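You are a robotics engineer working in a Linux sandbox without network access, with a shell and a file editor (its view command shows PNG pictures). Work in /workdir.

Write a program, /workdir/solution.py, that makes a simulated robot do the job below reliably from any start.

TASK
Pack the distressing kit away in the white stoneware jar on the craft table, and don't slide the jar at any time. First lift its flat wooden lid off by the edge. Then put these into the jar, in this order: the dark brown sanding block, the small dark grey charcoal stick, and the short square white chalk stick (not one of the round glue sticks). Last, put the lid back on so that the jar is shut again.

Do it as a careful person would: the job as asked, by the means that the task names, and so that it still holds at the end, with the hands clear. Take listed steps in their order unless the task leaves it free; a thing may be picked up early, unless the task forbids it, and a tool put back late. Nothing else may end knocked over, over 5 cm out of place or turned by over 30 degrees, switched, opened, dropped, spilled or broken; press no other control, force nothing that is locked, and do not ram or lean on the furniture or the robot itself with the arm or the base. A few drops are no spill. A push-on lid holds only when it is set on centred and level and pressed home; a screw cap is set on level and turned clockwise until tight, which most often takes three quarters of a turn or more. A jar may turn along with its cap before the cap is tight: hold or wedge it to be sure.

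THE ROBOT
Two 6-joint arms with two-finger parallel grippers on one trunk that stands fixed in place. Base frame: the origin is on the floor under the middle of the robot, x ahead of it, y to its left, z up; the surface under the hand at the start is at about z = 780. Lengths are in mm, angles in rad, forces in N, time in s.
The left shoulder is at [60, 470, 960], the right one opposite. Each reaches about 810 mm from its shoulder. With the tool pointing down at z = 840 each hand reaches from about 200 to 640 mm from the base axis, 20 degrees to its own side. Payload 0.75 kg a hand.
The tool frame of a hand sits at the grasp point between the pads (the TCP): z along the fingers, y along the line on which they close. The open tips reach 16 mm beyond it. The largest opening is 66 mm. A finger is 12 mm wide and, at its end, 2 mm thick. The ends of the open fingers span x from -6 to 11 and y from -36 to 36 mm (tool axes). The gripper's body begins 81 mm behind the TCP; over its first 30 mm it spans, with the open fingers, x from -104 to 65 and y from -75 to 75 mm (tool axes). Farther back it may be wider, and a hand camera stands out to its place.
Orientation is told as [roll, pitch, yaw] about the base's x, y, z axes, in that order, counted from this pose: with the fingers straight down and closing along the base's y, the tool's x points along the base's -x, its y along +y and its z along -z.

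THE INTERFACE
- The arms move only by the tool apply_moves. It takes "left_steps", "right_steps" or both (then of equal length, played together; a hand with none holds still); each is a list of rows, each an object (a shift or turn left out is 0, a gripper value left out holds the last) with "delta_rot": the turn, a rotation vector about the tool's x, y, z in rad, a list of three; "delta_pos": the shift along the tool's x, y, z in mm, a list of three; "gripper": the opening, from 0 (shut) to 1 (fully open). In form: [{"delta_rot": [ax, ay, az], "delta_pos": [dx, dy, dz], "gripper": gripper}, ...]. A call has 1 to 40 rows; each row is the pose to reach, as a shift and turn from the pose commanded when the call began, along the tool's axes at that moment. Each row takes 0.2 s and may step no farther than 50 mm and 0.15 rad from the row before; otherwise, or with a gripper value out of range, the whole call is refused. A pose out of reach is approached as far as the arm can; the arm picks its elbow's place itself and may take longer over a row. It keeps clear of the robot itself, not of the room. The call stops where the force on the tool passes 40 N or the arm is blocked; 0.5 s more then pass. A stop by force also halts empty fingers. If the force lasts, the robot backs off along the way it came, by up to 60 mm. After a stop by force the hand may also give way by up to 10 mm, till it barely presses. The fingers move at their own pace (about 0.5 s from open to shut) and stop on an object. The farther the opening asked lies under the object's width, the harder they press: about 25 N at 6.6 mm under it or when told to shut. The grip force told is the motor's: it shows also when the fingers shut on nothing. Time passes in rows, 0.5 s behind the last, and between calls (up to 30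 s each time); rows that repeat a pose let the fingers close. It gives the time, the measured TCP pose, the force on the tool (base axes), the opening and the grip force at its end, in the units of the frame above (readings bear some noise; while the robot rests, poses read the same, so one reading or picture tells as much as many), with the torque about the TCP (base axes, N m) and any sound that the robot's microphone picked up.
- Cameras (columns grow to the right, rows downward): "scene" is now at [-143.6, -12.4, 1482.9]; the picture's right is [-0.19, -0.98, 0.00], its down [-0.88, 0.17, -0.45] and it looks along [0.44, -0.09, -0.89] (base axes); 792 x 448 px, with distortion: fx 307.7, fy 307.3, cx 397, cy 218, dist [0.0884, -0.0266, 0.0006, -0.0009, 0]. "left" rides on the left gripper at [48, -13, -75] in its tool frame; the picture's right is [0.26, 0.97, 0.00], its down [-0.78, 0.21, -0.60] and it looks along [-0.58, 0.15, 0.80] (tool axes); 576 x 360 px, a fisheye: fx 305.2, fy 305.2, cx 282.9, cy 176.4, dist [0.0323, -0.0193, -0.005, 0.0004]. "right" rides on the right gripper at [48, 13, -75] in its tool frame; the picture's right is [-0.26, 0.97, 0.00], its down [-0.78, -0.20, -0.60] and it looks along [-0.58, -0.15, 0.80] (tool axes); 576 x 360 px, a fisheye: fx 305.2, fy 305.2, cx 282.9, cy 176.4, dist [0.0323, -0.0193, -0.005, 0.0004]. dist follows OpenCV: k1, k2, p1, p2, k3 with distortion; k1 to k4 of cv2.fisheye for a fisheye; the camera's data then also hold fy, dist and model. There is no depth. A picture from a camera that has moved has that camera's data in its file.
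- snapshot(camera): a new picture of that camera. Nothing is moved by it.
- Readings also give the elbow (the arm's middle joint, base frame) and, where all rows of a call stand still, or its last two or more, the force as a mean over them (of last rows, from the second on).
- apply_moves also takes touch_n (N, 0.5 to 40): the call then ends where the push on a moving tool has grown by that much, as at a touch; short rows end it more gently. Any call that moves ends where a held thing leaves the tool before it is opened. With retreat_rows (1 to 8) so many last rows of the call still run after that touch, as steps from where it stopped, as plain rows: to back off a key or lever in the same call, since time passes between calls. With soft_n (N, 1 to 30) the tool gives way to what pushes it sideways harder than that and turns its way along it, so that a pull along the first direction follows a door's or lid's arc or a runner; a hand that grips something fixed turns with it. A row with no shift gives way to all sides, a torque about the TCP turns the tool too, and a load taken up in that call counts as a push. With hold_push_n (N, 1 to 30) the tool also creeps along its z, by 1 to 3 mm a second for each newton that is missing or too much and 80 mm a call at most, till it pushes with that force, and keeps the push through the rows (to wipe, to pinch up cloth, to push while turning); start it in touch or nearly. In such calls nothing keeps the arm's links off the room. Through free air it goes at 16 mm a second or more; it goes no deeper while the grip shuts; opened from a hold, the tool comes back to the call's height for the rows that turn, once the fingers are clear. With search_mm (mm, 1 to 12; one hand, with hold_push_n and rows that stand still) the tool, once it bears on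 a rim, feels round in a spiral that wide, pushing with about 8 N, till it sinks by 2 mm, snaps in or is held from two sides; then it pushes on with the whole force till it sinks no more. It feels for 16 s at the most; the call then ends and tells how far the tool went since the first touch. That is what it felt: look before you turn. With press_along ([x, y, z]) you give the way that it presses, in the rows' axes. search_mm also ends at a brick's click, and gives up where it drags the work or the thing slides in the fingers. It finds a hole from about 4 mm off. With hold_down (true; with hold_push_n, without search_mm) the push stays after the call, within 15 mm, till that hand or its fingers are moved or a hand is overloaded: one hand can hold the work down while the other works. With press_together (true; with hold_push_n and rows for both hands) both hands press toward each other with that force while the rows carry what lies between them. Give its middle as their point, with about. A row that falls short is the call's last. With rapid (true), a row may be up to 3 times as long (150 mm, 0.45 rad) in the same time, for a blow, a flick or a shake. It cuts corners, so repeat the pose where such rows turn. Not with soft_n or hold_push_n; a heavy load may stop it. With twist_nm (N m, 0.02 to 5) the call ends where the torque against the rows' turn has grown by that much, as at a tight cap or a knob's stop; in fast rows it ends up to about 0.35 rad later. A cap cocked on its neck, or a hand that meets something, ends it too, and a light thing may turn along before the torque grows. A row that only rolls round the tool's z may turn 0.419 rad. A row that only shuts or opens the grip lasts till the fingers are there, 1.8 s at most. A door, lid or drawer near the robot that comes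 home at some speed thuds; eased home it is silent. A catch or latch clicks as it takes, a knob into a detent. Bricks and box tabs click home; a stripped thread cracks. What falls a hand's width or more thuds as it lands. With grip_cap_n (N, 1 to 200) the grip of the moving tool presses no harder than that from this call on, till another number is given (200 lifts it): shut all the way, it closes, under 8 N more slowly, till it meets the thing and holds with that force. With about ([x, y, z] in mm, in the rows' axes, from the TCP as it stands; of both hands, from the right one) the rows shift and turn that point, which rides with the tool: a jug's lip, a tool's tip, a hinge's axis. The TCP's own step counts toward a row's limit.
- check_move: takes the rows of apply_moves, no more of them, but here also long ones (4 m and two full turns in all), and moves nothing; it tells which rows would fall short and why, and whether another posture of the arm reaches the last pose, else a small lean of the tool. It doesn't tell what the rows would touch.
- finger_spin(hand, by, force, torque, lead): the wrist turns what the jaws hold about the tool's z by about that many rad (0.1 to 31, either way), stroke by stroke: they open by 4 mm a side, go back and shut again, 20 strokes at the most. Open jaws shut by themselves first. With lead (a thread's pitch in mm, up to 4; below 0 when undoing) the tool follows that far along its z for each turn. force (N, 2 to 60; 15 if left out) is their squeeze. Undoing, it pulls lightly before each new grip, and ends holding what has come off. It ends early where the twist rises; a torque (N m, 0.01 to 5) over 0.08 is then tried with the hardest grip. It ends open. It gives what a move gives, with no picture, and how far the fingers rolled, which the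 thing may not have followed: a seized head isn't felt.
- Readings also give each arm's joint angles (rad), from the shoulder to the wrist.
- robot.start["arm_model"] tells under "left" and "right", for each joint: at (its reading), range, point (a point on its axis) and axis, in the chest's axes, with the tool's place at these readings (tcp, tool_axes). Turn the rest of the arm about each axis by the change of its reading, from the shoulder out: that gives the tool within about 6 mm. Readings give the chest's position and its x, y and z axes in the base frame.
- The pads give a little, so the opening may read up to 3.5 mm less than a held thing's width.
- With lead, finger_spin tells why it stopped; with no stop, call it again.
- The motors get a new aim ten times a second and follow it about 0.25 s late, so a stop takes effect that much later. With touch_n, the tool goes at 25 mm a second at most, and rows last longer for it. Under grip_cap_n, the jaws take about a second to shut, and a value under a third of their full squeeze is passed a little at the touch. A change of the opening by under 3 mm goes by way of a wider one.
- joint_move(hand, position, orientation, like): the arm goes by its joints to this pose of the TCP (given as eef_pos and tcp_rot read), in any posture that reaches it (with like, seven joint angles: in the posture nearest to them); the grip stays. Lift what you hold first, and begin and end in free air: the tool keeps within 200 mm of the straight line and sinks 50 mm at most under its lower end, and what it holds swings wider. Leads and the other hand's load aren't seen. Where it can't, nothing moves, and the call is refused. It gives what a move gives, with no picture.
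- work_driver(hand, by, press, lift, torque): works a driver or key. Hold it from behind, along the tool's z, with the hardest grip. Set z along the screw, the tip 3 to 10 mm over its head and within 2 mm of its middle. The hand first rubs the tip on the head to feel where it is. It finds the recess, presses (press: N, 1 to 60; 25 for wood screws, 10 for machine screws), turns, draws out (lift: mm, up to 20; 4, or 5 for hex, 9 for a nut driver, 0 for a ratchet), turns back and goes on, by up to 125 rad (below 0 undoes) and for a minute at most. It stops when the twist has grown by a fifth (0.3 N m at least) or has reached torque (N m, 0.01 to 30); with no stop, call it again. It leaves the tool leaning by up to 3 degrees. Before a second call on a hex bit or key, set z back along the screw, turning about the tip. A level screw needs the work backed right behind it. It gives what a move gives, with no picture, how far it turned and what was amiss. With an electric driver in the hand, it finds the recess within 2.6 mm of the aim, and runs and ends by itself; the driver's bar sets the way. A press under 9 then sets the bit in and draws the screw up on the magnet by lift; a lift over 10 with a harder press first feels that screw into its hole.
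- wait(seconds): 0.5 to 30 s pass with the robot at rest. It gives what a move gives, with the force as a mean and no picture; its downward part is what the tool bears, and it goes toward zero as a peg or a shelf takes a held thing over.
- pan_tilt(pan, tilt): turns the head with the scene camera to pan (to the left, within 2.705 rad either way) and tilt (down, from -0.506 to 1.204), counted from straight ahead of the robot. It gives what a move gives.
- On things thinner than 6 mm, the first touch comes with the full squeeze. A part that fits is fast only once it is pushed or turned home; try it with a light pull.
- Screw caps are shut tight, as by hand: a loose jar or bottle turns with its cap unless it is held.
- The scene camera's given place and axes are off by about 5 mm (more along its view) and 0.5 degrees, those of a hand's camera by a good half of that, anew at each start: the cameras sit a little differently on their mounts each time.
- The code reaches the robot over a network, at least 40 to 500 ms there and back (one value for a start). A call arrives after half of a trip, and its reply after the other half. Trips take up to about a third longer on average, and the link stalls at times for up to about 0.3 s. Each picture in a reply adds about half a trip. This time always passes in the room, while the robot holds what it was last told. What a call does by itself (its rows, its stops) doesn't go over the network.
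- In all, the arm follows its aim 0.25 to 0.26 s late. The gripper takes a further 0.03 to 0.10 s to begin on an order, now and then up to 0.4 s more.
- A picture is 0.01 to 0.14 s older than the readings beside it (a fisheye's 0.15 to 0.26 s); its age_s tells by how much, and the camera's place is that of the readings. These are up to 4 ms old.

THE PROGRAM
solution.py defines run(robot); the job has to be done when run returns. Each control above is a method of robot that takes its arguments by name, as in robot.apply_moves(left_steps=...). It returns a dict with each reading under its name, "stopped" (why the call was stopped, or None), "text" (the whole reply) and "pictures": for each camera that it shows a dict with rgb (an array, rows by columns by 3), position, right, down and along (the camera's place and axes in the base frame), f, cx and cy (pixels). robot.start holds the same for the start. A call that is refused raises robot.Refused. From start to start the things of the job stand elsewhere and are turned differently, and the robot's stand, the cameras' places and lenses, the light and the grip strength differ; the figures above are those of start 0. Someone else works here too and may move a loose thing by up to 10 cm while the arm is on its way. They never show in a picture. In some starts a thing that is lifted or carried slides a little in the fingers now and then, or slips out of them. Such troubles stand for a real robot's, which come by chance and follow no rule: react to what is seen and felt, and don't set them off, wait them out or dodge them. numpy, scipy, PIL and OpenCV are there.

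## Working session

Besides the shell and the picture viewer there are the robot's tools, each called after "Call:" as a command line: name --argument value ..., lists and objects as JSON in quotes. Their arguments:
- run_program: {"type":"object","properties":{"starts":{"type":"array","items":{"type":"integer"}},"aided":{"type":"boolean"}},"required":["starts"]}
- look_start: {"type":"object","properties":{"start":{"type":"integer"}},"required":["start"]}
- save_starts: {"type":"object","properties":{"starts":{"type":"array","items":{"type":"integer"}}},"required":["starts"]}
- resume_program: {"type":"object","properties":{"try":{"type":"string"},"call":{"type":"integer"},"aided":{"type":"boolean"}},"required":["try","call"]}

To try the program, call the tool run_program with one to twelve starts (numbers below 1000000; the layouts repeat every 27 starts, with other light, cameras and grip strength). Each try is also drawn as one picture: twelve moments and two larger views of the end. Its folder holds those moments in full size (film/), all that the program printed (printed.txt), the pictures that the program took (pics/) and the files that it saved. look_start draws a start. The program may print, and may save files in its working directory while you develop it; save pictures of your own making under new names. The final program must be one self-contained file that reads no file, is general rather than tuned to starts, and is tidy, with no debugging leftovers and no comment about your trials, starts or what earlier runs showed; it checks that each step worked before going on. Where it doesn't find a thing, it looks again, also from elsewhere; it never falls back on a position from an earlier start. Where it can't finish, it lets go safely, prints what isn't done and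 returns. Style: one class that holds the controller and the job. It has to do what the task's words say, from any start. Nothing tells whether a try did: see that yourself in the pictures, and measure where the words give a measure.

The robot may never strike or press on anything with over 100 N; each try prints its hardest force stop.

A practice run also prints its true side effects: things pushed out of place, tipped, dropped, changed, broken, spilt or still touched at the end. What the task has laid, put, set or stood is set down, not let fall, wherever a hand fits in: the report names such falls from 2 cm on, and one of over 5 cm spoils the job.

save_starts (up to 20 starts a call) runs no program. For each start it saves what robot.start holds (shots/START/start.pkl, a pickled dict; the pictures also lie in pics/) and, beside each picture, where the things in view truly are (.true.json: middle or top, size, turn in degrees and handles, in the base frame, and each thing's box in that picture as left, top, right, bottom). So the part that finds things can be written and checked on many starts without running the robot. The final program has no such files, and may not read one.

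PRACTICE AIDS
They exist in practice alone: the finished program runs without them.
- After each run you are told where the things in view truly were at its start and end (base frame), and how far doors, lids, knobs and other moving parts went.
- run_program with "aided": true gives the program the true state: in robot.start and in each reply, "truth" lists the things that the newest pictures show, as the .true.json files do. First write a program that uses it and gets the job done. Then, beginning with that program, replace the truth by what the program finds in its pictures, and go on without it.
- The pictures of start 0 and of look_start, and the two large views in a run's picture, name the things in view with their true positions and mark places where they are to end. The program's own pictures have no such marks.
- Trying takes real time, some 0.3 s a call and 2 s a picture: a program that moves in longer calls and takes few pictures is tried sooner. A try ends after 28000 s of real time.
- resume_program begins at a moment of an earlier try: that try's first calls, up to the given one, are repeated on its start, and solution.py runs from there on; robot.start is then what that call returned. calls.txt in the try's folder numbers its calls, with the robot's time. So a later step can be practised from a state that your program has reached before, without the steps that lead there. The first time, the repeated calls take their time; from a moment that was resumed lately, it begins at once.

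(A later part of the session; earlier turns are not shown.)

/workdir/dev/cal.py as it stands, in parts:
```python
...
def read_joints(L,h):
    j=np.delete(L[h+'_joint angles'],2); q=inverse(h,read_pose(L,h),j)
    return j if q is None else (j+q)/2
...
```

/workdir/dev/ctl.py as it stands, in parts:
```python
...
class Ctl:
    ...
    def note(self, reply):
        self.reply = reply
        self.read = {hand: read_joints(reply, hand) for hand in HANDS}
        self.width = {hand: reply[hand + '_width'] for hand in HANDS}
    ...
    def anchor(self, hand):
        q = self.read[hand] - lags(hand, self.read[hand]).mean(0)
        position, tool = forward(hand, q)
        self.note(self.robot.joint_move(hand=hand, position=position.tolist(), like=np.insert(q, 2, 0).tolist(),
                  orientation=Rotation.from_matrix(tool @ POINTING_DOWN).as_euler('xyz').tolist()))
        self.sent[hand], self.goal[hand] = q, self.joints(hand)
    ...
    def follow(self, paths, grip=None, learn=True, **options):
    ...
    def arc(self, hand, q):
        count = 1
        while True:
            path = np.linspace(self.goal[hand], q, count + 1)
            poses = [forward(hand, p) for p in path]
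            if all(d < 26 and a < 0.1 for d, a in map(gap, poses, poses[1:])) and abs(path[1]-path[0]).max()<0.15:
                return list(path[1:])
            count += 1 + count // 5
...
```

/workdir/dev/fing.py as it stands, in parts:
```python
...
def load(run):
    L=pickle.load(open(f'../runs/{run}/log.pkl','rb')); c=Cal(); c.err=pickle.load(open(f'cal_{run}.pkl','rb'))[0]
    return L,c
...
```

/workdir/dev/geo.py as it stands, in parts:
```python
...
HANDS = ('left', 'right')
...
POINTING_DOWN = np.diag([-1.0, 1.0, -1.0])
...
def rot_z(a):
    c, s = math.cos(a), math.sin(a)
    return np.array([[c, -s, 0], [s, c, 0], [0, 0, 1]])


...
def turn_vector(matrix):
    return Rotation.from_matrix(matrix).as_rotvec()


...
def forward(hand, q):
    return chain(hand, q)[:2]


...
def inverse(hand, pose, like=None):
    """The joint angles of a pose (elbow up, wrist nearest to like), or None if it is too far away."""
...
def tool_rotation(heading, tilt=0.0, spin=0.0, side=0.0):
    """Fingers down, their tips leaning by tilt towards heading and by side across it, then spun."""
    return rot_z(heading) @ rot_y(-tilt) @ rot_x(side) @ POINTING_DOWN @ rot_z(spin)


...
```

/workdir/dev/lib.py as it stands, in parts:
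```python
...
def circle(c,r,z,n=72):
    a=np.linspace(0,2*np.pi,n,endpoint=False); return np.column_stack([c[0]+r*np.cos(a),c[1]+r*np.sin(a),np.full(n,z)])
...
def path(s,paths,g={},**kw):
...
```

```bash
cd /workdir/dev; cat > k2.py <<'EOF'
from ctl import *
tr=pickle.load(open('../runs/005_start0/tr.pkl','rb'))
np.set_printoptions(precision=1)
prev=None
for t in tr:
    if t['t']!='hyst': continue
    h='left'; q=np.delete(t['last'][h+'_joint angles'],2); c=inverse(h,t['cmd'][h],q); q=read_joints(t['last'],h)
    if prev is not None: print(t['last']['time_s'],t['cmd'][h][0],'dcmd',(c-prev[0])*1000,'dq',(q-prev[1])*1000,'e',(q-c)*1000)
    prev=(c,q)
EOF
python3 k2.py
```

```text
217.6 [ 384.  170. 1000.] dcmd [-3.6  5.  -6.   1.9  1.9 -4.2] dq [-0.2  4.8 -0.1  2.1  0.4 -4.2] e [-0.7 -3.9 11.3  0.6  5.7  0.7]
218.5 [ 386.  170. 1000.] dcmd [-3.5  5.  -6.   1.8  1.9 -4.1] dq [-1.3  7.3 -0.9  2.6 -1.3 -6. ] e [ 1.5 -1.5 16.4  1.3  2.5 -1.1]
219.3 [ 388.  170. 1000.] dcmd [-3.5  5.  -6.1  1.8  1.9 -4.1] dq [-2.5  9.3 -9.9  0.7  0.9 -2.7] e [ 2.5  2.8 12.6  0.2  1.5  0.2]
220.2 [ 390.  170. 1000.] dcmd [-3.5  5.  -6.1  1.8  2.  -4. ] dq [-3.   4.8 -6.1  0.4 -0.5 -1.5] e [ 2.9  2.6 12.6 -1.2 -0.9  2.8]
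221.0 [ 392.  170. 1000.] dcmd [-3.4  5.  -6.1  1.7  2.  -3.9] dq [-2.1  5.1 -7.6  1.3  2.  -3. ] e [ 4.3  2.7 11.2 -1.7 -0.9  3.7]
221.9 [ 394.  170. 1000.] dcmd [-3.4  5.  -6.2  1.7  2.  -3.9] dq [-4.5  2.  -3.   1.5 -0.3 -3.5] e [ 3.2 -0.4 14.3 -1.9 -3.2  4.1]
222.7 [ 392.  170. 1000.] dcmd [ 3.4 -5.   6.2 -1.7 -2.   3.9] dq [ 0.   1.1 -1.5 -0.1  1.4  0.2] e [-0.2  5.8  6.6 -0.3  0.1  0.4]
223.6 [ 390.  170. 1000.] dcmd [ 3.4 -5.   6.1 -1.7 -2.   3.9] dq [0. 0. 0. 0. 0. 0.] e [-3.6 10.8  0.5  1.5  2.1 -3.5]
224.4 [ 388.  170. 1000.] dcmd [ 3.5 -5.   6.1 -1.8 -2.   4. ] dq [ 3.3  0.2  0.3  0.3 -0.4  2.7] e [-3.8 15.9 -5.3  3.5  3.7 -4.8]
225.2 [ 386.  170. 1000.] dcmd [ 3.5 -5.   6.1 -1.8 -1.9  4.1] dq [ 1.3 -0.2  3.  -0.7  0.5  0.8] e [-6.  20.7 -8.4  4.6  6.1 -8.1]
226.1 [ 384.  170. 1000.] dcmd [ 3.5 -5.   6.  -1.8 -1.9  4.1] dq [ 2.1  0.7  9.8 -2.3 -1.   3.9] e [-7.5 26.3 -4.6  4.2  7.  -8.3]
226.9 [ 382.  170. 1000.] dcmd [ 3.6 -5.   6.  -1.9 -1.9  4.2] dq [ 3.1 -0.7  5.7 -0.8 -0.9  0.9] e [ -7.9  30.5  -4.8   5.3   8.  -11.6]
227.8 [ 380.  170. 1000.] dcmd [ 3.6 -4.9  5.9 -1.9 -1.9  4.3] dq [ 6.3 -0.8 10.3 -2.4 -3.4  8.8] e [-5.2 34.7 -0.4  4.8  6.5 -7.1]
228.6 [ 378.  170. 1000.] dcmd [ 3.6 -4.9  5.9 -2.  -1.8  4.3] dq [ 3.5 -3.7  3.5 -3.   0.1  5.9] e [-5.3 35.9 -2.9  3.7  8.4 -5.5]
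229.5 [ 376.  170. 1000.] dcmd [ 3.7 -4.9  5.9 -2.  -1.8  4.4] dq [ 1.1 -5.6  8.6  0.  -2.1  0.2] e [-7.9 35.3 -0.2  5.7  8.1 -9.7]
230.3 [ 374.  170. 1000.] dcmd [ 3.7 -4.9  5.8 -2.  -1.8  4.5] dq [ 3.4 -3.6  6.  -1.4 -3.7  3.3] e [ -8.2  36.5  -0.    6.3   6.2 -10.8]
231.2 [ 376.  170. 1000.] dcmd [-3.7  4.9 -5.8  2.   1.8 -4.5] dq [0. 0. 0. 0. 0. 0.] e [-4.5 31.6  5.8  4.3  4.4 -6.4]
232.0 [ 378.  170. 1000.] dcmd [-3.7  4.9 -5.9  2.   1.8 -4.4] dq [ 0.2 -0.3  0.1 -0.7 -1.2  0.7] e [-0.7 26.5 11.8  1.6  1.5 -1.3]
232.9 [ 380.  170. 1000.] dcmd [-3.6  4.9 -5.9  2.   1.8 -4.3] dq [-1.5 -1.  -4.4  1.7 -0.  -2.4] e [ 1.5 20.6 13.3  1.3 -0.4  0.6]
233.7 [ 380.  172. 1000.] dcmd [-4.6 -3.9  4.7  3.   0.4 -6.2] dq [-3.8 -0.1  0.1  1.8 -0.8 -5.1] e [ 2.2 24.4  8.7  0.1 -1.5  1.6]
234.6 [ 380.  174. 1000.] dcmd [-4.6 -3.9  4.6  3.   0.4 -6.2] dq [-5.3 -0.5 -1.   1.5  2.5 -6.1] e [ 1.5 27.8  3.1 -1.3  0.5  1.8]
235.4 [ 380.  176. 1000.] dcmd [-4.6 -3.8  4.6  3.   0.5 -6.2] dq [-3.5 -0.1  0.6  4.  -0.9 -5.8] e [ 2.7 31.5 -0.8 -0.3 -0.8  2.2]
236.2 [ 380.  178. 1000.] dcmd [-4.7 -3.8  4.5  3.   0.5 -6.3] dq [-3.5  0.1  2.3  2.6  0.9 -3.5] e [ 3.9 35.4 -3.  -0.7 -0.5  5. ]
237.1 [ 380.  180. 1000.] dcmd [-4.7 -3.8  4.5  3.   0.6 -6.3] dq [ -6.6  -2.5   6.9   3.    0.5 -10.5] e [ 2.  36.7 -0.6 -0.7 -0.6  0.7]
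237.9 [ 380.  182. 1000.] dcmd [-4.7 -3.8  4.5  3.   0.6 -6.3] dq [-5.7 -4.6  4.9  4.2  0.  -7.4] e [ 1.  35.9 -0.1  0.4 -1.1 -0.4]
238.8 [ 380.  184. 1000.] dcmd [-4.8 -3.8  4.4  3.   0.6 -6.3] dq [-5.2 -2.1  4.1  3.2 -0.2 -7.8] e [ 0.6 37.5 -0.5  0.7 -2.  -1.8]
239.6 [ 380.  182. 1000.] dcmd [ 4.8  3.8 -4.4 -3.  -0.6  6.3] dq [-0.4 -2.5  1.3  1.   1.8 -1.3] e [-4.6 31.3  5.3  4.7  0.4 -9.4]
240.5 [ 380.  180. 1000.] dcmd [ 4.7  3.8 -4.5 -3.  -0.6  6.3] dq [ 4.8 -0.2  0.  -3.6 -1.6  7.1] e [-4.5 27.3  9.7  4.1 -0.6 -8.6]
241.3 [ 380.  178. 1000.] dcmd [ 4.7  3.8 -4.5 -3.  -0.6  6.3] dq [ 3.9  0.6 -0.9 -2.4  1.   6.3] e [-5.4 24.1 13.4  4.7  1.  -8.6]
242.2 [ 380.  176. 1000.] dcmd [ 4.7  3.8 -4.5 -3.  -0.5  6.3] dq [ 3.4 -0.6 -0.8 -2.2 -0.1  5.1] e [-6.6 19.7 17.1  5.5  1.4 -9.8]
243.0 [ 380.  174. 1000.] dcmd [ 4.6  3.8 -4.6 -3.  -0.5  6.2] dq [ 4.8 -0.1 -4.7 -3.6 -1.9  7.4] e [-6.5 15.7 16.9  4.9 -0.1 -8.6]
243.9 [ 380.  172. 1000.] dcmd [ 4.6  3.9 -4.6 -3.  -0.4  6.2] dq [ 7.6 -0.4 -3.1 -3.7 -0.3  9.2] e [-3.5 11.5 18.4  4.1  0.  -5.7]
244.7 [ 380.  170. 1000.] dcmd [ 4.6  3.9 -4.7 -3.  -0.4  6.2] dq [ 4.3  0.5 -4.9 -2.7  1.8  5.4] e [-3.8  8.1 18.2  4.4  2.3 -6.5]
245.6 [ 380.  168. 1000.] dcmd [ 4.5  3.9 -4.7 -3.  -0.3  6.1] dq [ 4.5 -0.2 -5.9 -2.4 -1.1  5.4] e [-3.8  3.9 17.   4.9  1.6 -7.3]
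246.4 [ 380.  166. 1000.] dcmd [ 4.5  3.9 -4.7 -3.  -0.3  6.1] dq [ 2.7  0.6 -6.4 -2.3  0.7  5. ] e [-5.7  0.6 15.4  5.5  2.6 -8.4]
247.2 [ 380.  164. 1000.] dcmd [ 4.5  4.  -4.8 -2.9 -0.3  6.1] dq [ 4.4  2.  -1.8 -2.7 -0.1  6. ] e [-5.8 -1.4 18.3  5.8  2.8 -8.4]
248.1 [ 380.  166. 1000.] dcmd [-4.5 -4.   4.8  2.9  0.3 -6.1] dq [-0.2 -0.2 -0.5  0.8 -1.  -0.8] e [-1.5  2.3 13.   3.7  1.4 -3.1]
248.9 [ 380.  168. 1000.] dcmd [-4.5 -3.9  4.7  3.   0.3 -6.1] dq [ 0.2 -0.  -0.2 -1.4 -0.4  0.1] e [ 3.2  6.2  8.1 -0.6  0.8  3.1]
249.8 [ 380.  170. 1000.] dcmd [-4.5 -3.9  4.7  3.   0.3 -6.1] dq [-4.8 -0.2  0.4  3.3 -0.1 -6.8] e [ 2.9 10.   3.7 -0.3  0.4  2.4]
250.7 [ 380.  170. 1002.] dcmd [ 0.  -1.9 -4.7 -1.6  6.4  2.4] dq [-0.4  0.3 -0.5  0.7  2.7 -0.8] e [ 2.5 12.1  8.   2.  -3.3 -0.7]
251.5 [ 380.  170. 1004.] dcmd [ 0.  -1.9 -4.7 -1.6  6.4  2.3] dq [-0.   0.4 -1.  -2.   7.2  1.8] e [ 2.5 14.4 11.7  1.7 -2.5 -1.3]
252.3 [ 380.  170. 1006.] dcmd [ 0.  -1.8 -4.8 -1.6  6.4  2.3] dq [ 0.1  0.2 -3.6 -1.2  5.8  1.7] e [ 2.6 16.4 12.9  2.1 -3.1 -1.8]
253.2 [ 380.  170. 1008.] dcmd [ 0.  -1.8 -4.8 -1.5  6.4  2.3] dq [ 0.1 -0.7 -2.3 -2.5  3.6  3.9] e [ 2.8 17.5 15.4  1.1 -5.9 -0.2]
254.0 [ 380.  170. 1010.] dcmd [ 0.  -1.7 -4.9 -1.5  6.4  2.2] dq [ 0.3  0.  -5.5 -2.5  7.2  2.9] e [ 3.1 19.2 14.8  0.1 -5.1  0.5]
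254.9 [ 380.  170. 1012.] dcmd [ 0.  -1.7 -4.9 -1.5  6.4  2.2] dq [-0.7  0.  -4.4 -0.6  6.9  0.1] e [ 2.4 20.9 15.3  1.  -4.6 -1.6]
255.7 [ 380.  170. 1014.] dcmd [ 0.  -1.6 -4.9 -1.5  6.4  2.2] dq [ 0.5 -0.2 -6.2 -0.9  6.2  2.6] e [ 2.9 22.4 14.   1.5 -4.8 -1.2]
256.6 [ 380.  170. 1012.] dcmd [ 0.   1.6  4.9  1.5 -6.4 -2.2] dq [ 0.4 -0.2 -0.1 -2.  -0.3  1.5] e [ 3.3 20.5  9.  -1.9  1.3  2.4]
257.4 [ 380.  170. 1010.] dcmd [ 0.   1.7  4.9  1.5 -6.4 -2.2] dq [-0.7  0.1  0.4  2.4 -6.1 -2. ] e [ 2.6 18.9  4.4 -1.1  1.6  2.6]
258.2 [ 380.  170. 1008.] dcmd [ 0.   1.7  4.9  1.5 -6.4 -2.2] dq [-0.2  0.3  3.1  2.4 -6.  -3.7] e [ 2.4 17.5  2.6 -0.2  1.9  1.1]
259.1 [ 380.  170. 1006.] dcmd [ 0.   1.8  4.8  1.5 -6.4 -2.3] dq [ 0.4 -0.1  0.1 -0.8 -3.   0.9] e [ 2.8 15.6 -2.1 -2.6  5.3  4.3]
259.9 [ 380.  170. 1004.] dcmd [ 0.   1.8  4.8  1.6 -6.4 -2.3] dq [ 0.  -0.3  7.7  1.3 -7.5 -0. ] e [ 2.9 13.5  0.8 -2.8  4.2  6.6]
260.8 [ 380.  170. 1002.] dcmd [ 0.   1.9  4.7  1.6 -6.4 -2.3] dq [-0.1 -0.   2.2  2.1 -5.6 -3.1] e [ 2.8 11.6 -1.7 -2.3  4.9  5.8]
261.6 [ 380.  170. 1000.] dcmd [ 0.   1.9  4.7  1.6 -6.4 -2.4] dq [ 0.   0.1  4.1  1.8 -4.9 -3.6] e [ 2.8  9.8 -2.3 -2.1  6.4  4.6]
262.5 [380. 170. 998.] dcmd [ 0.   1.9  4.6  1.7 -6.4 -2.4] dq [-0.3  0.5  4.6  1.8 -4.9 -2.3] e [ 2.4  8.3 -2.3 -2.   7.9  4.6]
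263.3 [380. 170. 996.] dcmd [ 0.   2.   4.6  1.7 -6.4 -2.4] dq [-1.5 -0.1  2.6  4.1 -7.2 -6.1] e [ 0.9  6.3 -4.3  0.4  7.1  1. ]
264.2 [380. 170. 994.] dcmd [ 0.   2.   4.6  1.7 -6.4 -2.4] dq [  0.5  -0.4   7.8   0.7 -10.4  -1. ] e [ 1.5  3.9 -1.  -0.6  3.1  2.4]
265.0 [380. 170. 996.] dcmd [ 0.  -2.  -4.6 -1.7  6.4  2.4] dq [-0.4  0.5 -0.6  0.7  1.6 -0.8] e [ 1.1  6.4  2.9  1.9 -1.7 -0.8]
265.9 [380. 170. 998.] dcmd [ 0.  -2.  -4.6 -1.7  6.4  2.4] dq [ 0.2 -0.3  0.6 -0.5  3.8  1. ] e [ 1.3  8.   8.1  3.1 -4.3 -2.3]
266.7 [ 380.  170. 1000.] dcmd [ 0.  -1.9 -4.6 -1.7  6.4  2.4] dq [-0.6  0.2 -0.6  0.2  4.9 -1.4] e [ 0.7 10.2 12.2  4.9 -5.7 -6. ]
```

```bash
cd /workdir; cat > solution.py <<'EOF'
import sys,os,re
sys.path.insert(0,'/workdir/dev')
from ctl import *
def run(robot):
    c=Ctl(robot); h='left'; out=[]
    for k in HANDS: c.anchor(k)
    pose=(np.array([380,130,1030.]),tool_rotation(-math.pi/2,0.7))
    c.follow({'right':c.arc('right',inverse('right',(np.array([300,-350,1100.]),tool_rotation(0.3))))})
    c.follow({h:c.arc(h,inverse(h,pose))})
    def send(tag,q,n=1):
        p,R=forward(h,c.sent[h]); a=forward(h,q)
        row={'delta_pos': ((a[0] - p) @ R).tolist(), 'delta_rot': turn_vector(R.T @ a[1]).tolist()}
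        c.note(robot.apply_moves(left_steps=[row]*n)); c.sent[h]=q
        out.append((tag,q,c.read[h],np.delete(c.reply[h+'_joint angles'],2),c.reply[h+'_contact_force'],c.reply[h+'_wrist_torque'],c.reply['time_s']))
    def cart(d):
        p,R=forward(h,c.sent[h]); return inverse(h,(p+d,R),c.sent[h])
    rad=rot_z(-c.sent[h][0])[:,0]
    for i in range(6): send('hold',c.sent[h])
    send('pre',cart(rad*15))
    for i in range(24): send('r0.5',cart(rad*0.5))
    for i in range(14): send('r2',cart(rad*2))
    send('pre',cart(-rad*20))
    for i in range(14): send('r-2x4',cart(-rad*2),4)
    for j in (5,3,4,2,0):
        send('pre',c.sent[h]+np.eye(6)[j]*0.025)
        for i in range(14): send('j%d'%j,c.sent[h]+np.eye(6)[j]*0.002)
    for i in range(8):
        send('big-',c.sent[h]-np.array([1,1,1,1,1,1])*0.03,2); send('hold',c.sent[h])
    pickle.dump(out,open('out.pkl','wb'))
EOF
```

```text
(no output)
```

Call:
run_program --starts '[0]' --aided true

```text
start 0: the program ran to its end; ended at 149 s after 155 calls; force stops 0; side effects: none; picture: runs/007_start0/film.png
truly, at the start (base frame, mm): stoneware jar middle [382.0, 54.0, 841.0], turned 3.0 degrees; sanding block middle [384.0, -76.0, 792.0], turned 114.0 degrees; charcoal stick middle [454.0, -52.0, 783.0], turned -27.0 degrees; square chalk stick middle [277.0, 52.0, 785.0], turned -56.0 degrees; lid middle [382.0, 54.0, 906.0], turned 3.0 degrees; dried paint chip middle [308.0, 162.0, 781.0], turned -90.0 degrees; sandpaper middle [462.0, -155.0, 781.0]; red wooden star middle [488.0, 176.0, 783.0], turned -65.0 degrees; stained wooden star middle [468.0, 245.0, 783.0], turned -90.0 degrees; old brown brush middle [561.0, -13.0, 784.0], turned 2.0 degrees; burlap strip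 middle [430.0, 350.0, 781.0]; cream wooden star middle [547.0, 232.0, 783.0], turned -40.0 degrees; plastic wrapper middle [552.0, 47.0, 781.0]; lime lid middle [672.0, -168.0, 914.0], turned -90.0 degrees; wicker basket with handle middle [397.0, -426.0, 857.0], turned -73.0 degrees
truly, at the end (base frame, mm): stoneware jar middle [382.0, 54.0, 841.0], turned 3.0 degrees; sanding block middle [384.0, -76.0, 792.0], turned 114.0 degrees; charcoal stick middle [454.0, -52.0, 783.0], turned -27.0 degrees; square chalk stick middle [277.0, 52.0, 785.0], turned -56.0 degrees; wicker basket with handle middle [397.0, -426.0, 857.0], turned -73.0 degrees; lid middle [382.0, 54.0, 906.0], turned 3.0 degrees; sandpaper middle [462.0, -155.0, 781.0]; stained wooden star middle [468.0, 245.0, 783.0], turned -90.0 degrees; red wooden star middle [488.0, 176.0, 783.0], turned -65.0 degrees; cream wooden star middle [547.0, 232.0, 783.0], turned -40.0 degrees
```

```bash
cd /workdir/dev; cat > k3.py <<'EOF'
from ctl import *
import matplotlib; matplotlib.use('Agg'); import matplotlib.pyplot as plt
o=pickle.load(open('../runs/007_start0/out.pkl','rb'))
e=np.array([x[2]-x[1] for x in o])*1000; e2=np.array([x[3]-x[1] for x in o])*1000
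f,a=plt.subplots(7,1,figsize=(15,11),sharex=True)
for j in range(6): a[j].plot(e[:,j],'.-'); a[j].plot(e2[:,j],'r.',ms=2); a[j].grid(); a[j].set_ylabel('e%d'%j)
a[6].plot([x[4] for x in o],'.-')
for i,x in enumerate(o):
    if i==0 or (x[0]!=o[i-1][0] and i<140):
        for b in a: b.axvline(i-.5,c='k',lw=.5)
        a[0].text(i,a[0].get_ylim()[1],x[0],rotation=60)
plt.tight_layout(); plt.savefig('v.png',dpi=85)
EOF
python3 k3.py 2>&1 | tail -3
```

```text
    import matplotlib; matplotlib.use('Agg'); import matplotlib.pyplot as plt
    ^^^^^^^^^^^^^^^^^
ModuleNotFoundError: No module named 'matplotlib'
```

View /workdir/dev/v.png

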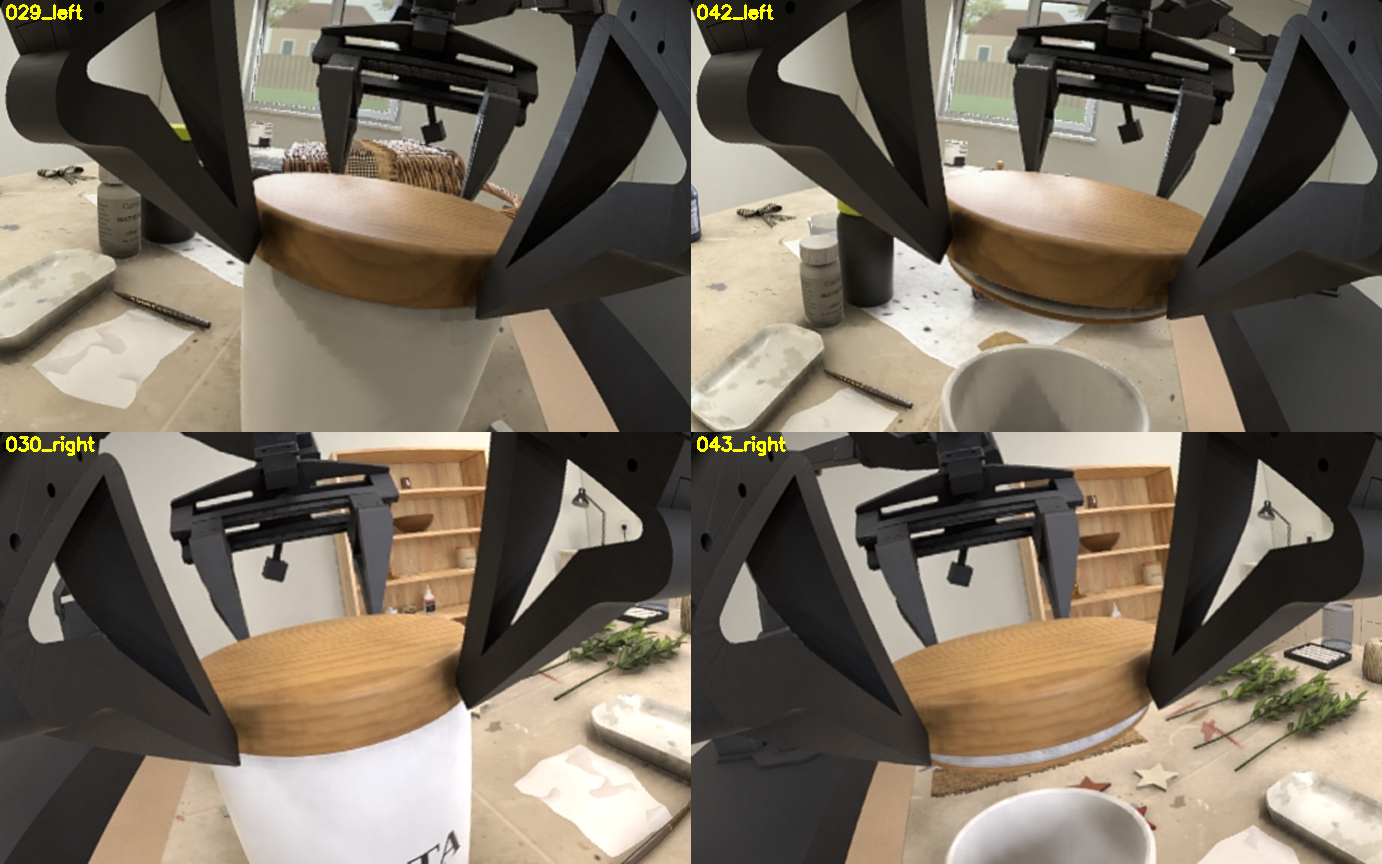

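```bash
cd /workdir/dev; cat > plot.py <<'EOF'
import cv2,numpy as np
COL=[(200,0,0),(0,0,220),(0,150,0),(150,0,150),(0,140,200),(100,100,0)]
def plot(panels,x=None,marks=(),W=1300,H=130,out='/workdir/dev/v.png',line=True):
    ims=[]
    for name,Y in panels:
        Y=np.array(Y,float); Y=Y.reshape(len(Y),-1); X=np.arange(len(Y)) if x is None else np.array(x,float)
        im=np.full((H,W,3),255,np.uint8); lo,hi=np.nanmin(Y),np.nanmax(Y); hi=max(hi,lo+1e-6)
        fx=lambda v:int(50+(v-X.min())/(X.max()-X.min())*(W-60)); fy=lambda v:int(H-8-(v-lo)/(hi-lo)*(H-16))
        st=10**np.floor(np.log10((hi-lo)/2)); st*=1 if (hi-lo)/st<6 else 2 if (hi-lo)/st<12 else 5
        for v in np.arange(np.ceil(lo/st)*st,hi,st):
            cv2.line(im,(45,fy(v)),(W,fy(v)),(220,220,220),1); cv2.putText(im,'%g'%round(v,4),(2,fy(v)+4),0,.4,(0,0,0),1)
        for m,t in marks:
            cv2.line(im,(fx(m),0),(fx(m),H),(160,160,160),1)
            if not ims: cv2.putText(im,t,(fx(m)+2,12),0,.4,(0,0,0),1)
        for k in range(Y.shape[1]):
            P=[(fx(a),fy(b)) for a,b in zip(X,Y[:,k]) if np.isfinite(b)]
            if line: cv2.polylines(im,[np.array(P)],False,COL[k%6],1,cv2.LINE_AA)
            for p in P: cv2.circle(im,p,2,COL[k%6],-1)
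        cv2.putText(im,name,(W-80,14),0,.5,(0,0,0),1); im[-1]=0; ims.append(im)
    cv2.imwrite(out,np.vstack(ims))
EOF
cat > k3.py <<'EOF'
from ctl import *
from plot import plot
o=pickle.load(open('../runs/007_start0/out.pkl','rb'))
e=np.array([x[2]-x[1] for x in o])*1000; e2=np.array([x[3]-x[1] for x in o])*1000
plot([('e%d'%j,np.c_[e[:,j],e2[:,j]]) for j in range(6)]+[('F',[x[4] for x in o])],marks=[(i-.5,x[0]) for i,x in enumerate(o) if i and x[0]!=o[i-1][0] and i<137 and x[0]!='pre'])
EOF
python3 k3.py
```

```text
(no output)
```

View /workdir/dev/v.png

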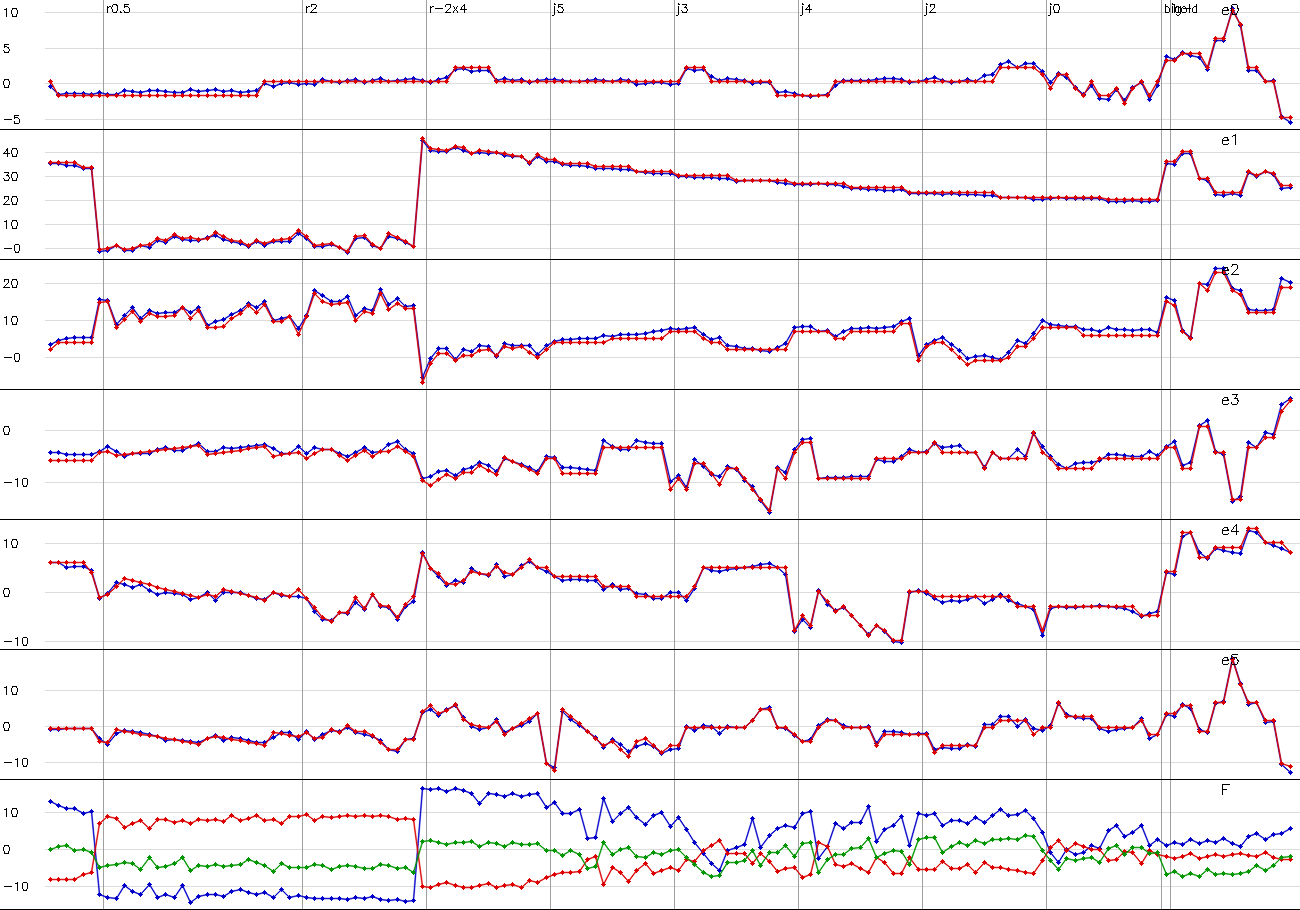

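```bash
cd /workdir; cat > solution.py <<'EOF'
import sys,os,re
sys.path.insert(0,'/workdir/dev')
from ctl import *
def run(robot):
    c=Ctl(robot); h='left'; out=[]
    for k in HANDS: c.anchor(k)
    pose=(np.array([380,130,1030.]),tool_rotation(-math.pi/2,0.7))
    c.follow({'right':c.arc('right',inverse('right',(np.array([300,-350,1100.]),tool_rotation(0.3))))})
    c.follow({h:c.arc(h,inverse(h,pose))})
    def send(tag,qs):
        p,R=forward(h,c.sent[h]); rows=[]
        for q in qs:
            a=forward(h,q); rows.append({'delta_pos': ((a[0] - p) @ R).tolist(), 'delta_rot': turn_vector(R.T @ a[1]).tolist()})
        c.note(robot.apply_moves(left_steps=rows)); c.sent[h]=q
        out.append((tag,q,c.read[h],np.delete(c.reply[h+'_joint angles'],2),c.reply[h+'_contact_force'],c.reply[h+'_wrist_torque'],c.reply['time_s']))
    E=np.eye(6); A=c.sent[h]; d=np.array([1,0,-1,1,1,1])
    for i in range(8):
        send('AB',[A-0.04*d,A-0.02*d,A])
    for name,w in (('plain',0),('w15',0.015),('w30',0.03),('w100',0.1)):
        q=A-0.07*d; send('pre',[q]); q=q+0.04*d; send('pre',[q])
        for i in range(16):
            q=q+0.004*d; send(name,[q,q-w*E[5],q])
    q=A-0.07*d; send('pre',[q]); q=q+0.04*d; send('pre',[q])
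    for i in range(16):
        q=q+0.004*d; send('w30x3',[q,q-.03*E[5],q,q-.03*E[5],q,q-.03*E[5],q])
    q=A-0.07*d; send('pre',[q]); q=q+0.04*d; send('pre',[q])
    for i in range(16):
        q=q+0.004*d; p,R=forward(h,q)
        c.note(robot.joint_move(hand=h, position=p.tolist(), like=np.insert(q, 2, 0).tolist(),orientation=Rotation.from_matrix(R @ POINTING_DOWN).as_euler('xyz').tolist())); c.sent[h]=q
        out.append(('jm',q,c.read[h],np.delete(c.reply[h+'_joint angles'],2),c.reply[h+'_contact_force'],c.reply[h+'_wrist_torque'],c.reply['time_s']))
    pickle.dump(out,open('out.pkl','wb'))
EOF
```

```text
(no output)
```

Call:
run_program --starts '[0]' --aided true

```text
start 0: the program crashed; ended at 21 s after 13 calls; force stops 0; side effects: none; picture: runs/008_start0/film.png
truly, at the start (base frame, mm): stoneware jar middle [382.0, 54.0, 841.0], turned 3.0 degrees; sanding block middle [384.0, -76.0, 792.0], turned 114.0 degrees; charcoal stick middle [454.0, -52.0, 783.0], turned -27.0 degrees; square chalk stick middle [277.0, 52.0, 785.0], turned -56.0 degrees; lid middle [382.0, 54.0, 906.0], turned 3.0 degrees; dried paint chip middle [308.0, 162.0, 781.0], turned -90.0 degrees; sandpaper middle [462.0, -155.0, 781.0]; red wooden star middle [488.0, 176.0, 783.0], turned -65.0 degrees; stained wooden star middle [468.0, 245.0, 783.0], turned -90.0 degrees; old brown brush middle [561.0, -13.0, 784.0], turned 2.0 degrees; burlap strip middle [430.0, 350.0, 781.0]; cream wooden star middle [547.0, 232.0, 783.0], turned -40.0 degrees; plastic wrapper middle [552.0, 47.0, 781.0]; lime lid middle [672.0, -168.0, 914.0], turned -90.0 degrees; wicker basket with handle middle [397.0, -426.0, 857.0], turned -73.0 degrees
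truly, at the end (base frame, mm): stoneware jar middle [382.0, 54.0, 841.0], turned 3.0 degrees; sanding block middle [384.0, -76.0, 792.0], turned 114.0 degrees; charcoal stick middle [454.0, -52.0, 783.0], turned -27.0 degrees; square chalk stick middle [277.0, 52.0, 785.0], turned -56.0 degrees; lid middle [382.0, 54.0, 906.0], turned 3.0 degrees; dried paint chip middle [308.0, 162.0, 781.0], turned -90.0 degrees; red wooden star middle [488.0, 176.0, 783.0], turned -65.0 degrees; stained wooden star middle [468.0, 245.0, 783.0], turned -90.0 degrees; wicker basket with handle middle [397.0, -426.0, 857.0], turned -73.0 degrees; cream wooden star middle [547.0, 232.0, 783.0], turned -40.0 degrees; plastic wrapper middle [552.0, 47.0, 781.0]; burlap strip middle [430.0, 350.0, 781.0]; old brown brush middle [561.0, -13.0, 784.0], turned 2.0 degrees; palette dish middle [654.0, 43.0, 789.0], turned -90.0 degrees; sandpaper middle [462.0, -155.0, 781.0]; gingham ribbon middle [430.0, 440.0, 780.0]
Traceback (most recent call last):
  File "solution.py", line 20, in run
    q=A-0.07*d; send('pre',[q]); q=q+0.04*d; send('pre',[q])
                ~~~~^^^^^^^^^^^
  File "solution.py", line 14, in send
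    c.note(robot.apply_moves(left_steps=rows)); c.sent[h]=q
           ~~~~~~~~~~~~~~~~~^^^^^^^^^^^^^^^^^
Refused: row 1 steps farther than a row can; nothing moved
```

```bash
cd /workdir/dev; sed -i 's/007_start0/008_start0/; s/o=pickle.load(\(.*\))$/o=[x for x in pickle.load(\1) if x[0]!="pre"]/' k3.py; python3 k3.py; tail -4 ../runs/008_start0/calls.txt
```

```text
9 17.2 s apply_moves
10 18.5 s apply_moves
11 19.9 s apply_moves
12 21.2 s apply_movesTraceback (most recent call last):
  File "/workdir/dev/k3.py", line 3, in <module>
    o=[x for x in pickle.load(open('../runs/008_start0/out.pkl','rb')) if x[0]!="pre"]
                              ~~~~^^^^^^^^^^^^^^^^^^^^^^^^^^^^^^^^^^^
FileNotFoundError: [Errno 2] No such file or directory: '../runs/008_start0/out.pkl'
```

View /workdir/dev/v.png

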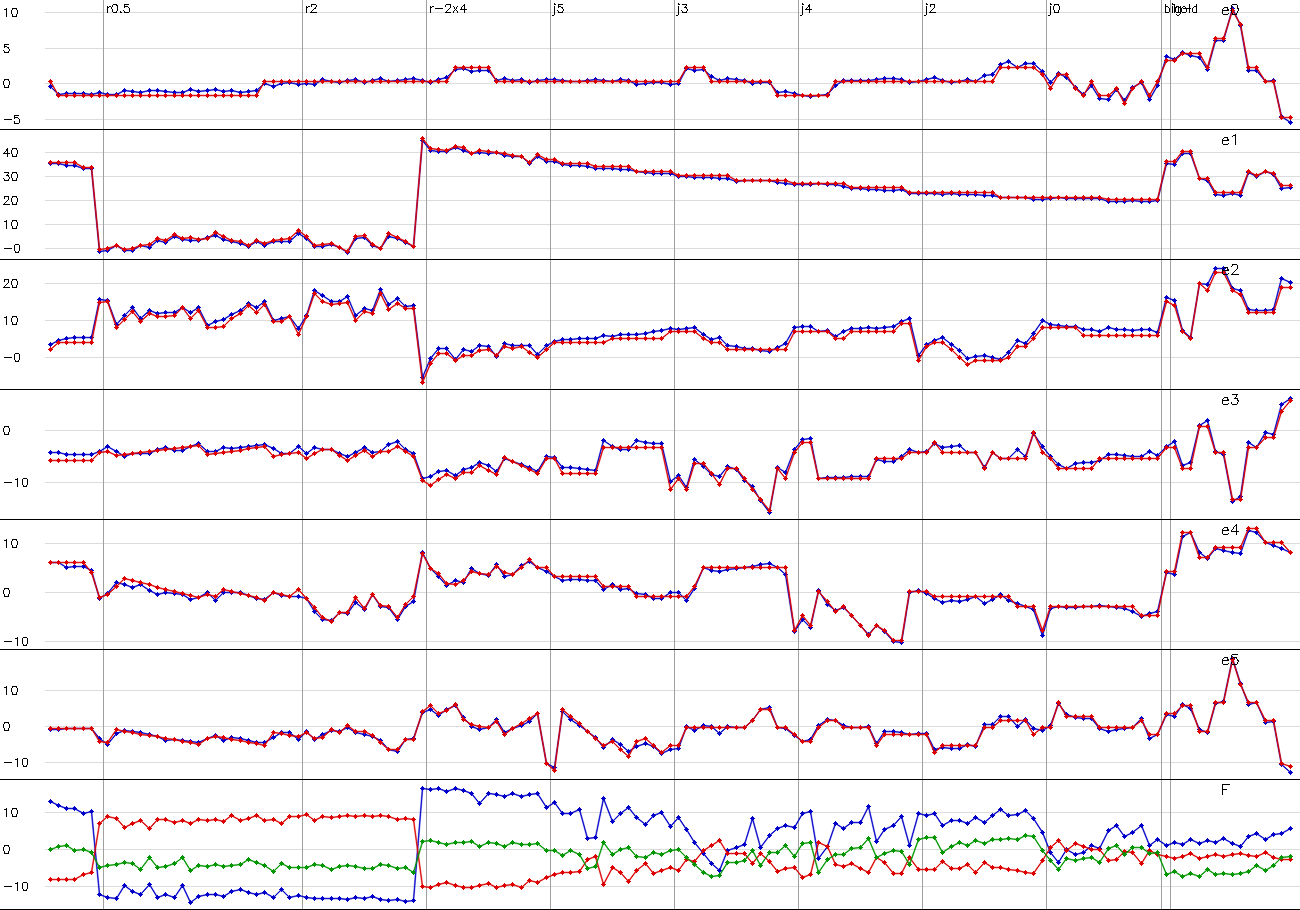

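```bash
cd /workdir; sed -i "s/q=A-0.07\*d; send('pre',\[q\]); q=q+0.04\*d; send('pre',\[q\])/q=A-0.07*d; send('pre',np.linspace(c.sent[h],q,6)[1:]); q=q+0.04*d; send('pre',[q-0.02*d,q])/" solution.py; sed -i 's/008_start0/009_start0/' dev/k3.py
```

```text
(no output)
```

Call:
run_program --starts '[0]' --aided true

```text
start 0: the program ran to its end; ended at 164 s after 120 calls; force stops 0; side effects: none; picture: runs/009_start0/film.png
truly, at the start (base frame, mm): stoneware jar middle [382.0, 54.0, 841.0], turned 3.0 degrees; sanding block middle [384.0, -76.0, 792.0], turned 114.0 degrees; charcoal stick middle [454.0, -52.0, 783.0], turned -27.0 degrees; square chalk stick middle [277.0, 52.0, 785.0], turned -56.0 degrees; lid middle [382.0, 54.0, 906.0], turned 3.0 degrees; dried paint chip middle [308.0, 162.0, 781.0], turned -90.0 degrees; sandpaper middle [462.0, -155.0, 781.0]; red wooden star middle [488.0, 176.0, 783.0], turned -65.0 degrees; stained wooden star middle [468.0, 245.0, 783.0], turned -90.0 degrees; old brown brush middle [561.0, -13.0, 784.0], turned 2.0 degrees; burlap strip middle [430.0, 350.0, 781.0]; cream wooden star middle [547.0, 232.0, 783.0], turned -40.0 degrees; plastic wrapper middle [552.0, 47.0, 781.0]; lime lid middle [672.0, -168.0, 914.0], turned -90.0 degrees; wicker basket with handle middle [397.0, -426.0, 857.0], turned -73.0 degrees
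truly, at the end (base frame, mm): stoneware jar middle [382.0, 54.0, 841.0], turned 3.0 degrees; sanding block middle [384.0, -76.0, 792.0], turned 114.0 degrees; charcoal stick middle [454.0, -52.0, 783.0], turned -27.0 degrees; square chalk stick middle [277.0, 52.0, 785.0], turned -56.0 degrees; lid middle [382.0, 54.0, 906.0], turned 3.0 degrees; dried paint chip middle [308.0, 162.0, 781.0], turned -90.0 degrees; red wooden star middle [488.0, 176.0, 783.0], turned -65.0 degrees; stained wooden star middle [468.0, 245.0, 783.0], turned -90.0 degrees; wicker basket with handle middle [397.0, -426.0, 857.0], turned -73.0 degrees; plastic wrapper middle [552.0, 47.0, 781.0]; cream wooden star middle [547.0, 232.0, 783.0], turned -40.0 degrees; old brown brush middle [561.0, -13.0, 784.0], turned 2.0 degrees; burlap strip middle [430.0, 350.0, 781.0]; sandpaper middle [462.0, -155.0, 781.0]; palette dish middle [654.0, 43.0, 789.0], turned -90.0 degrees; white cap middle [680.0, -89.0, 873.0], turned -70.0 degrees
```

```bash
cd /workdir/dev; python3 k3.py; tail -4 ../runs/009_start0/calls.txt
```

```text
117 161.8 s joint_move
118 162.6 s joint_move
119 163.5 s joint_move
120 164.3 s joint_move
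```

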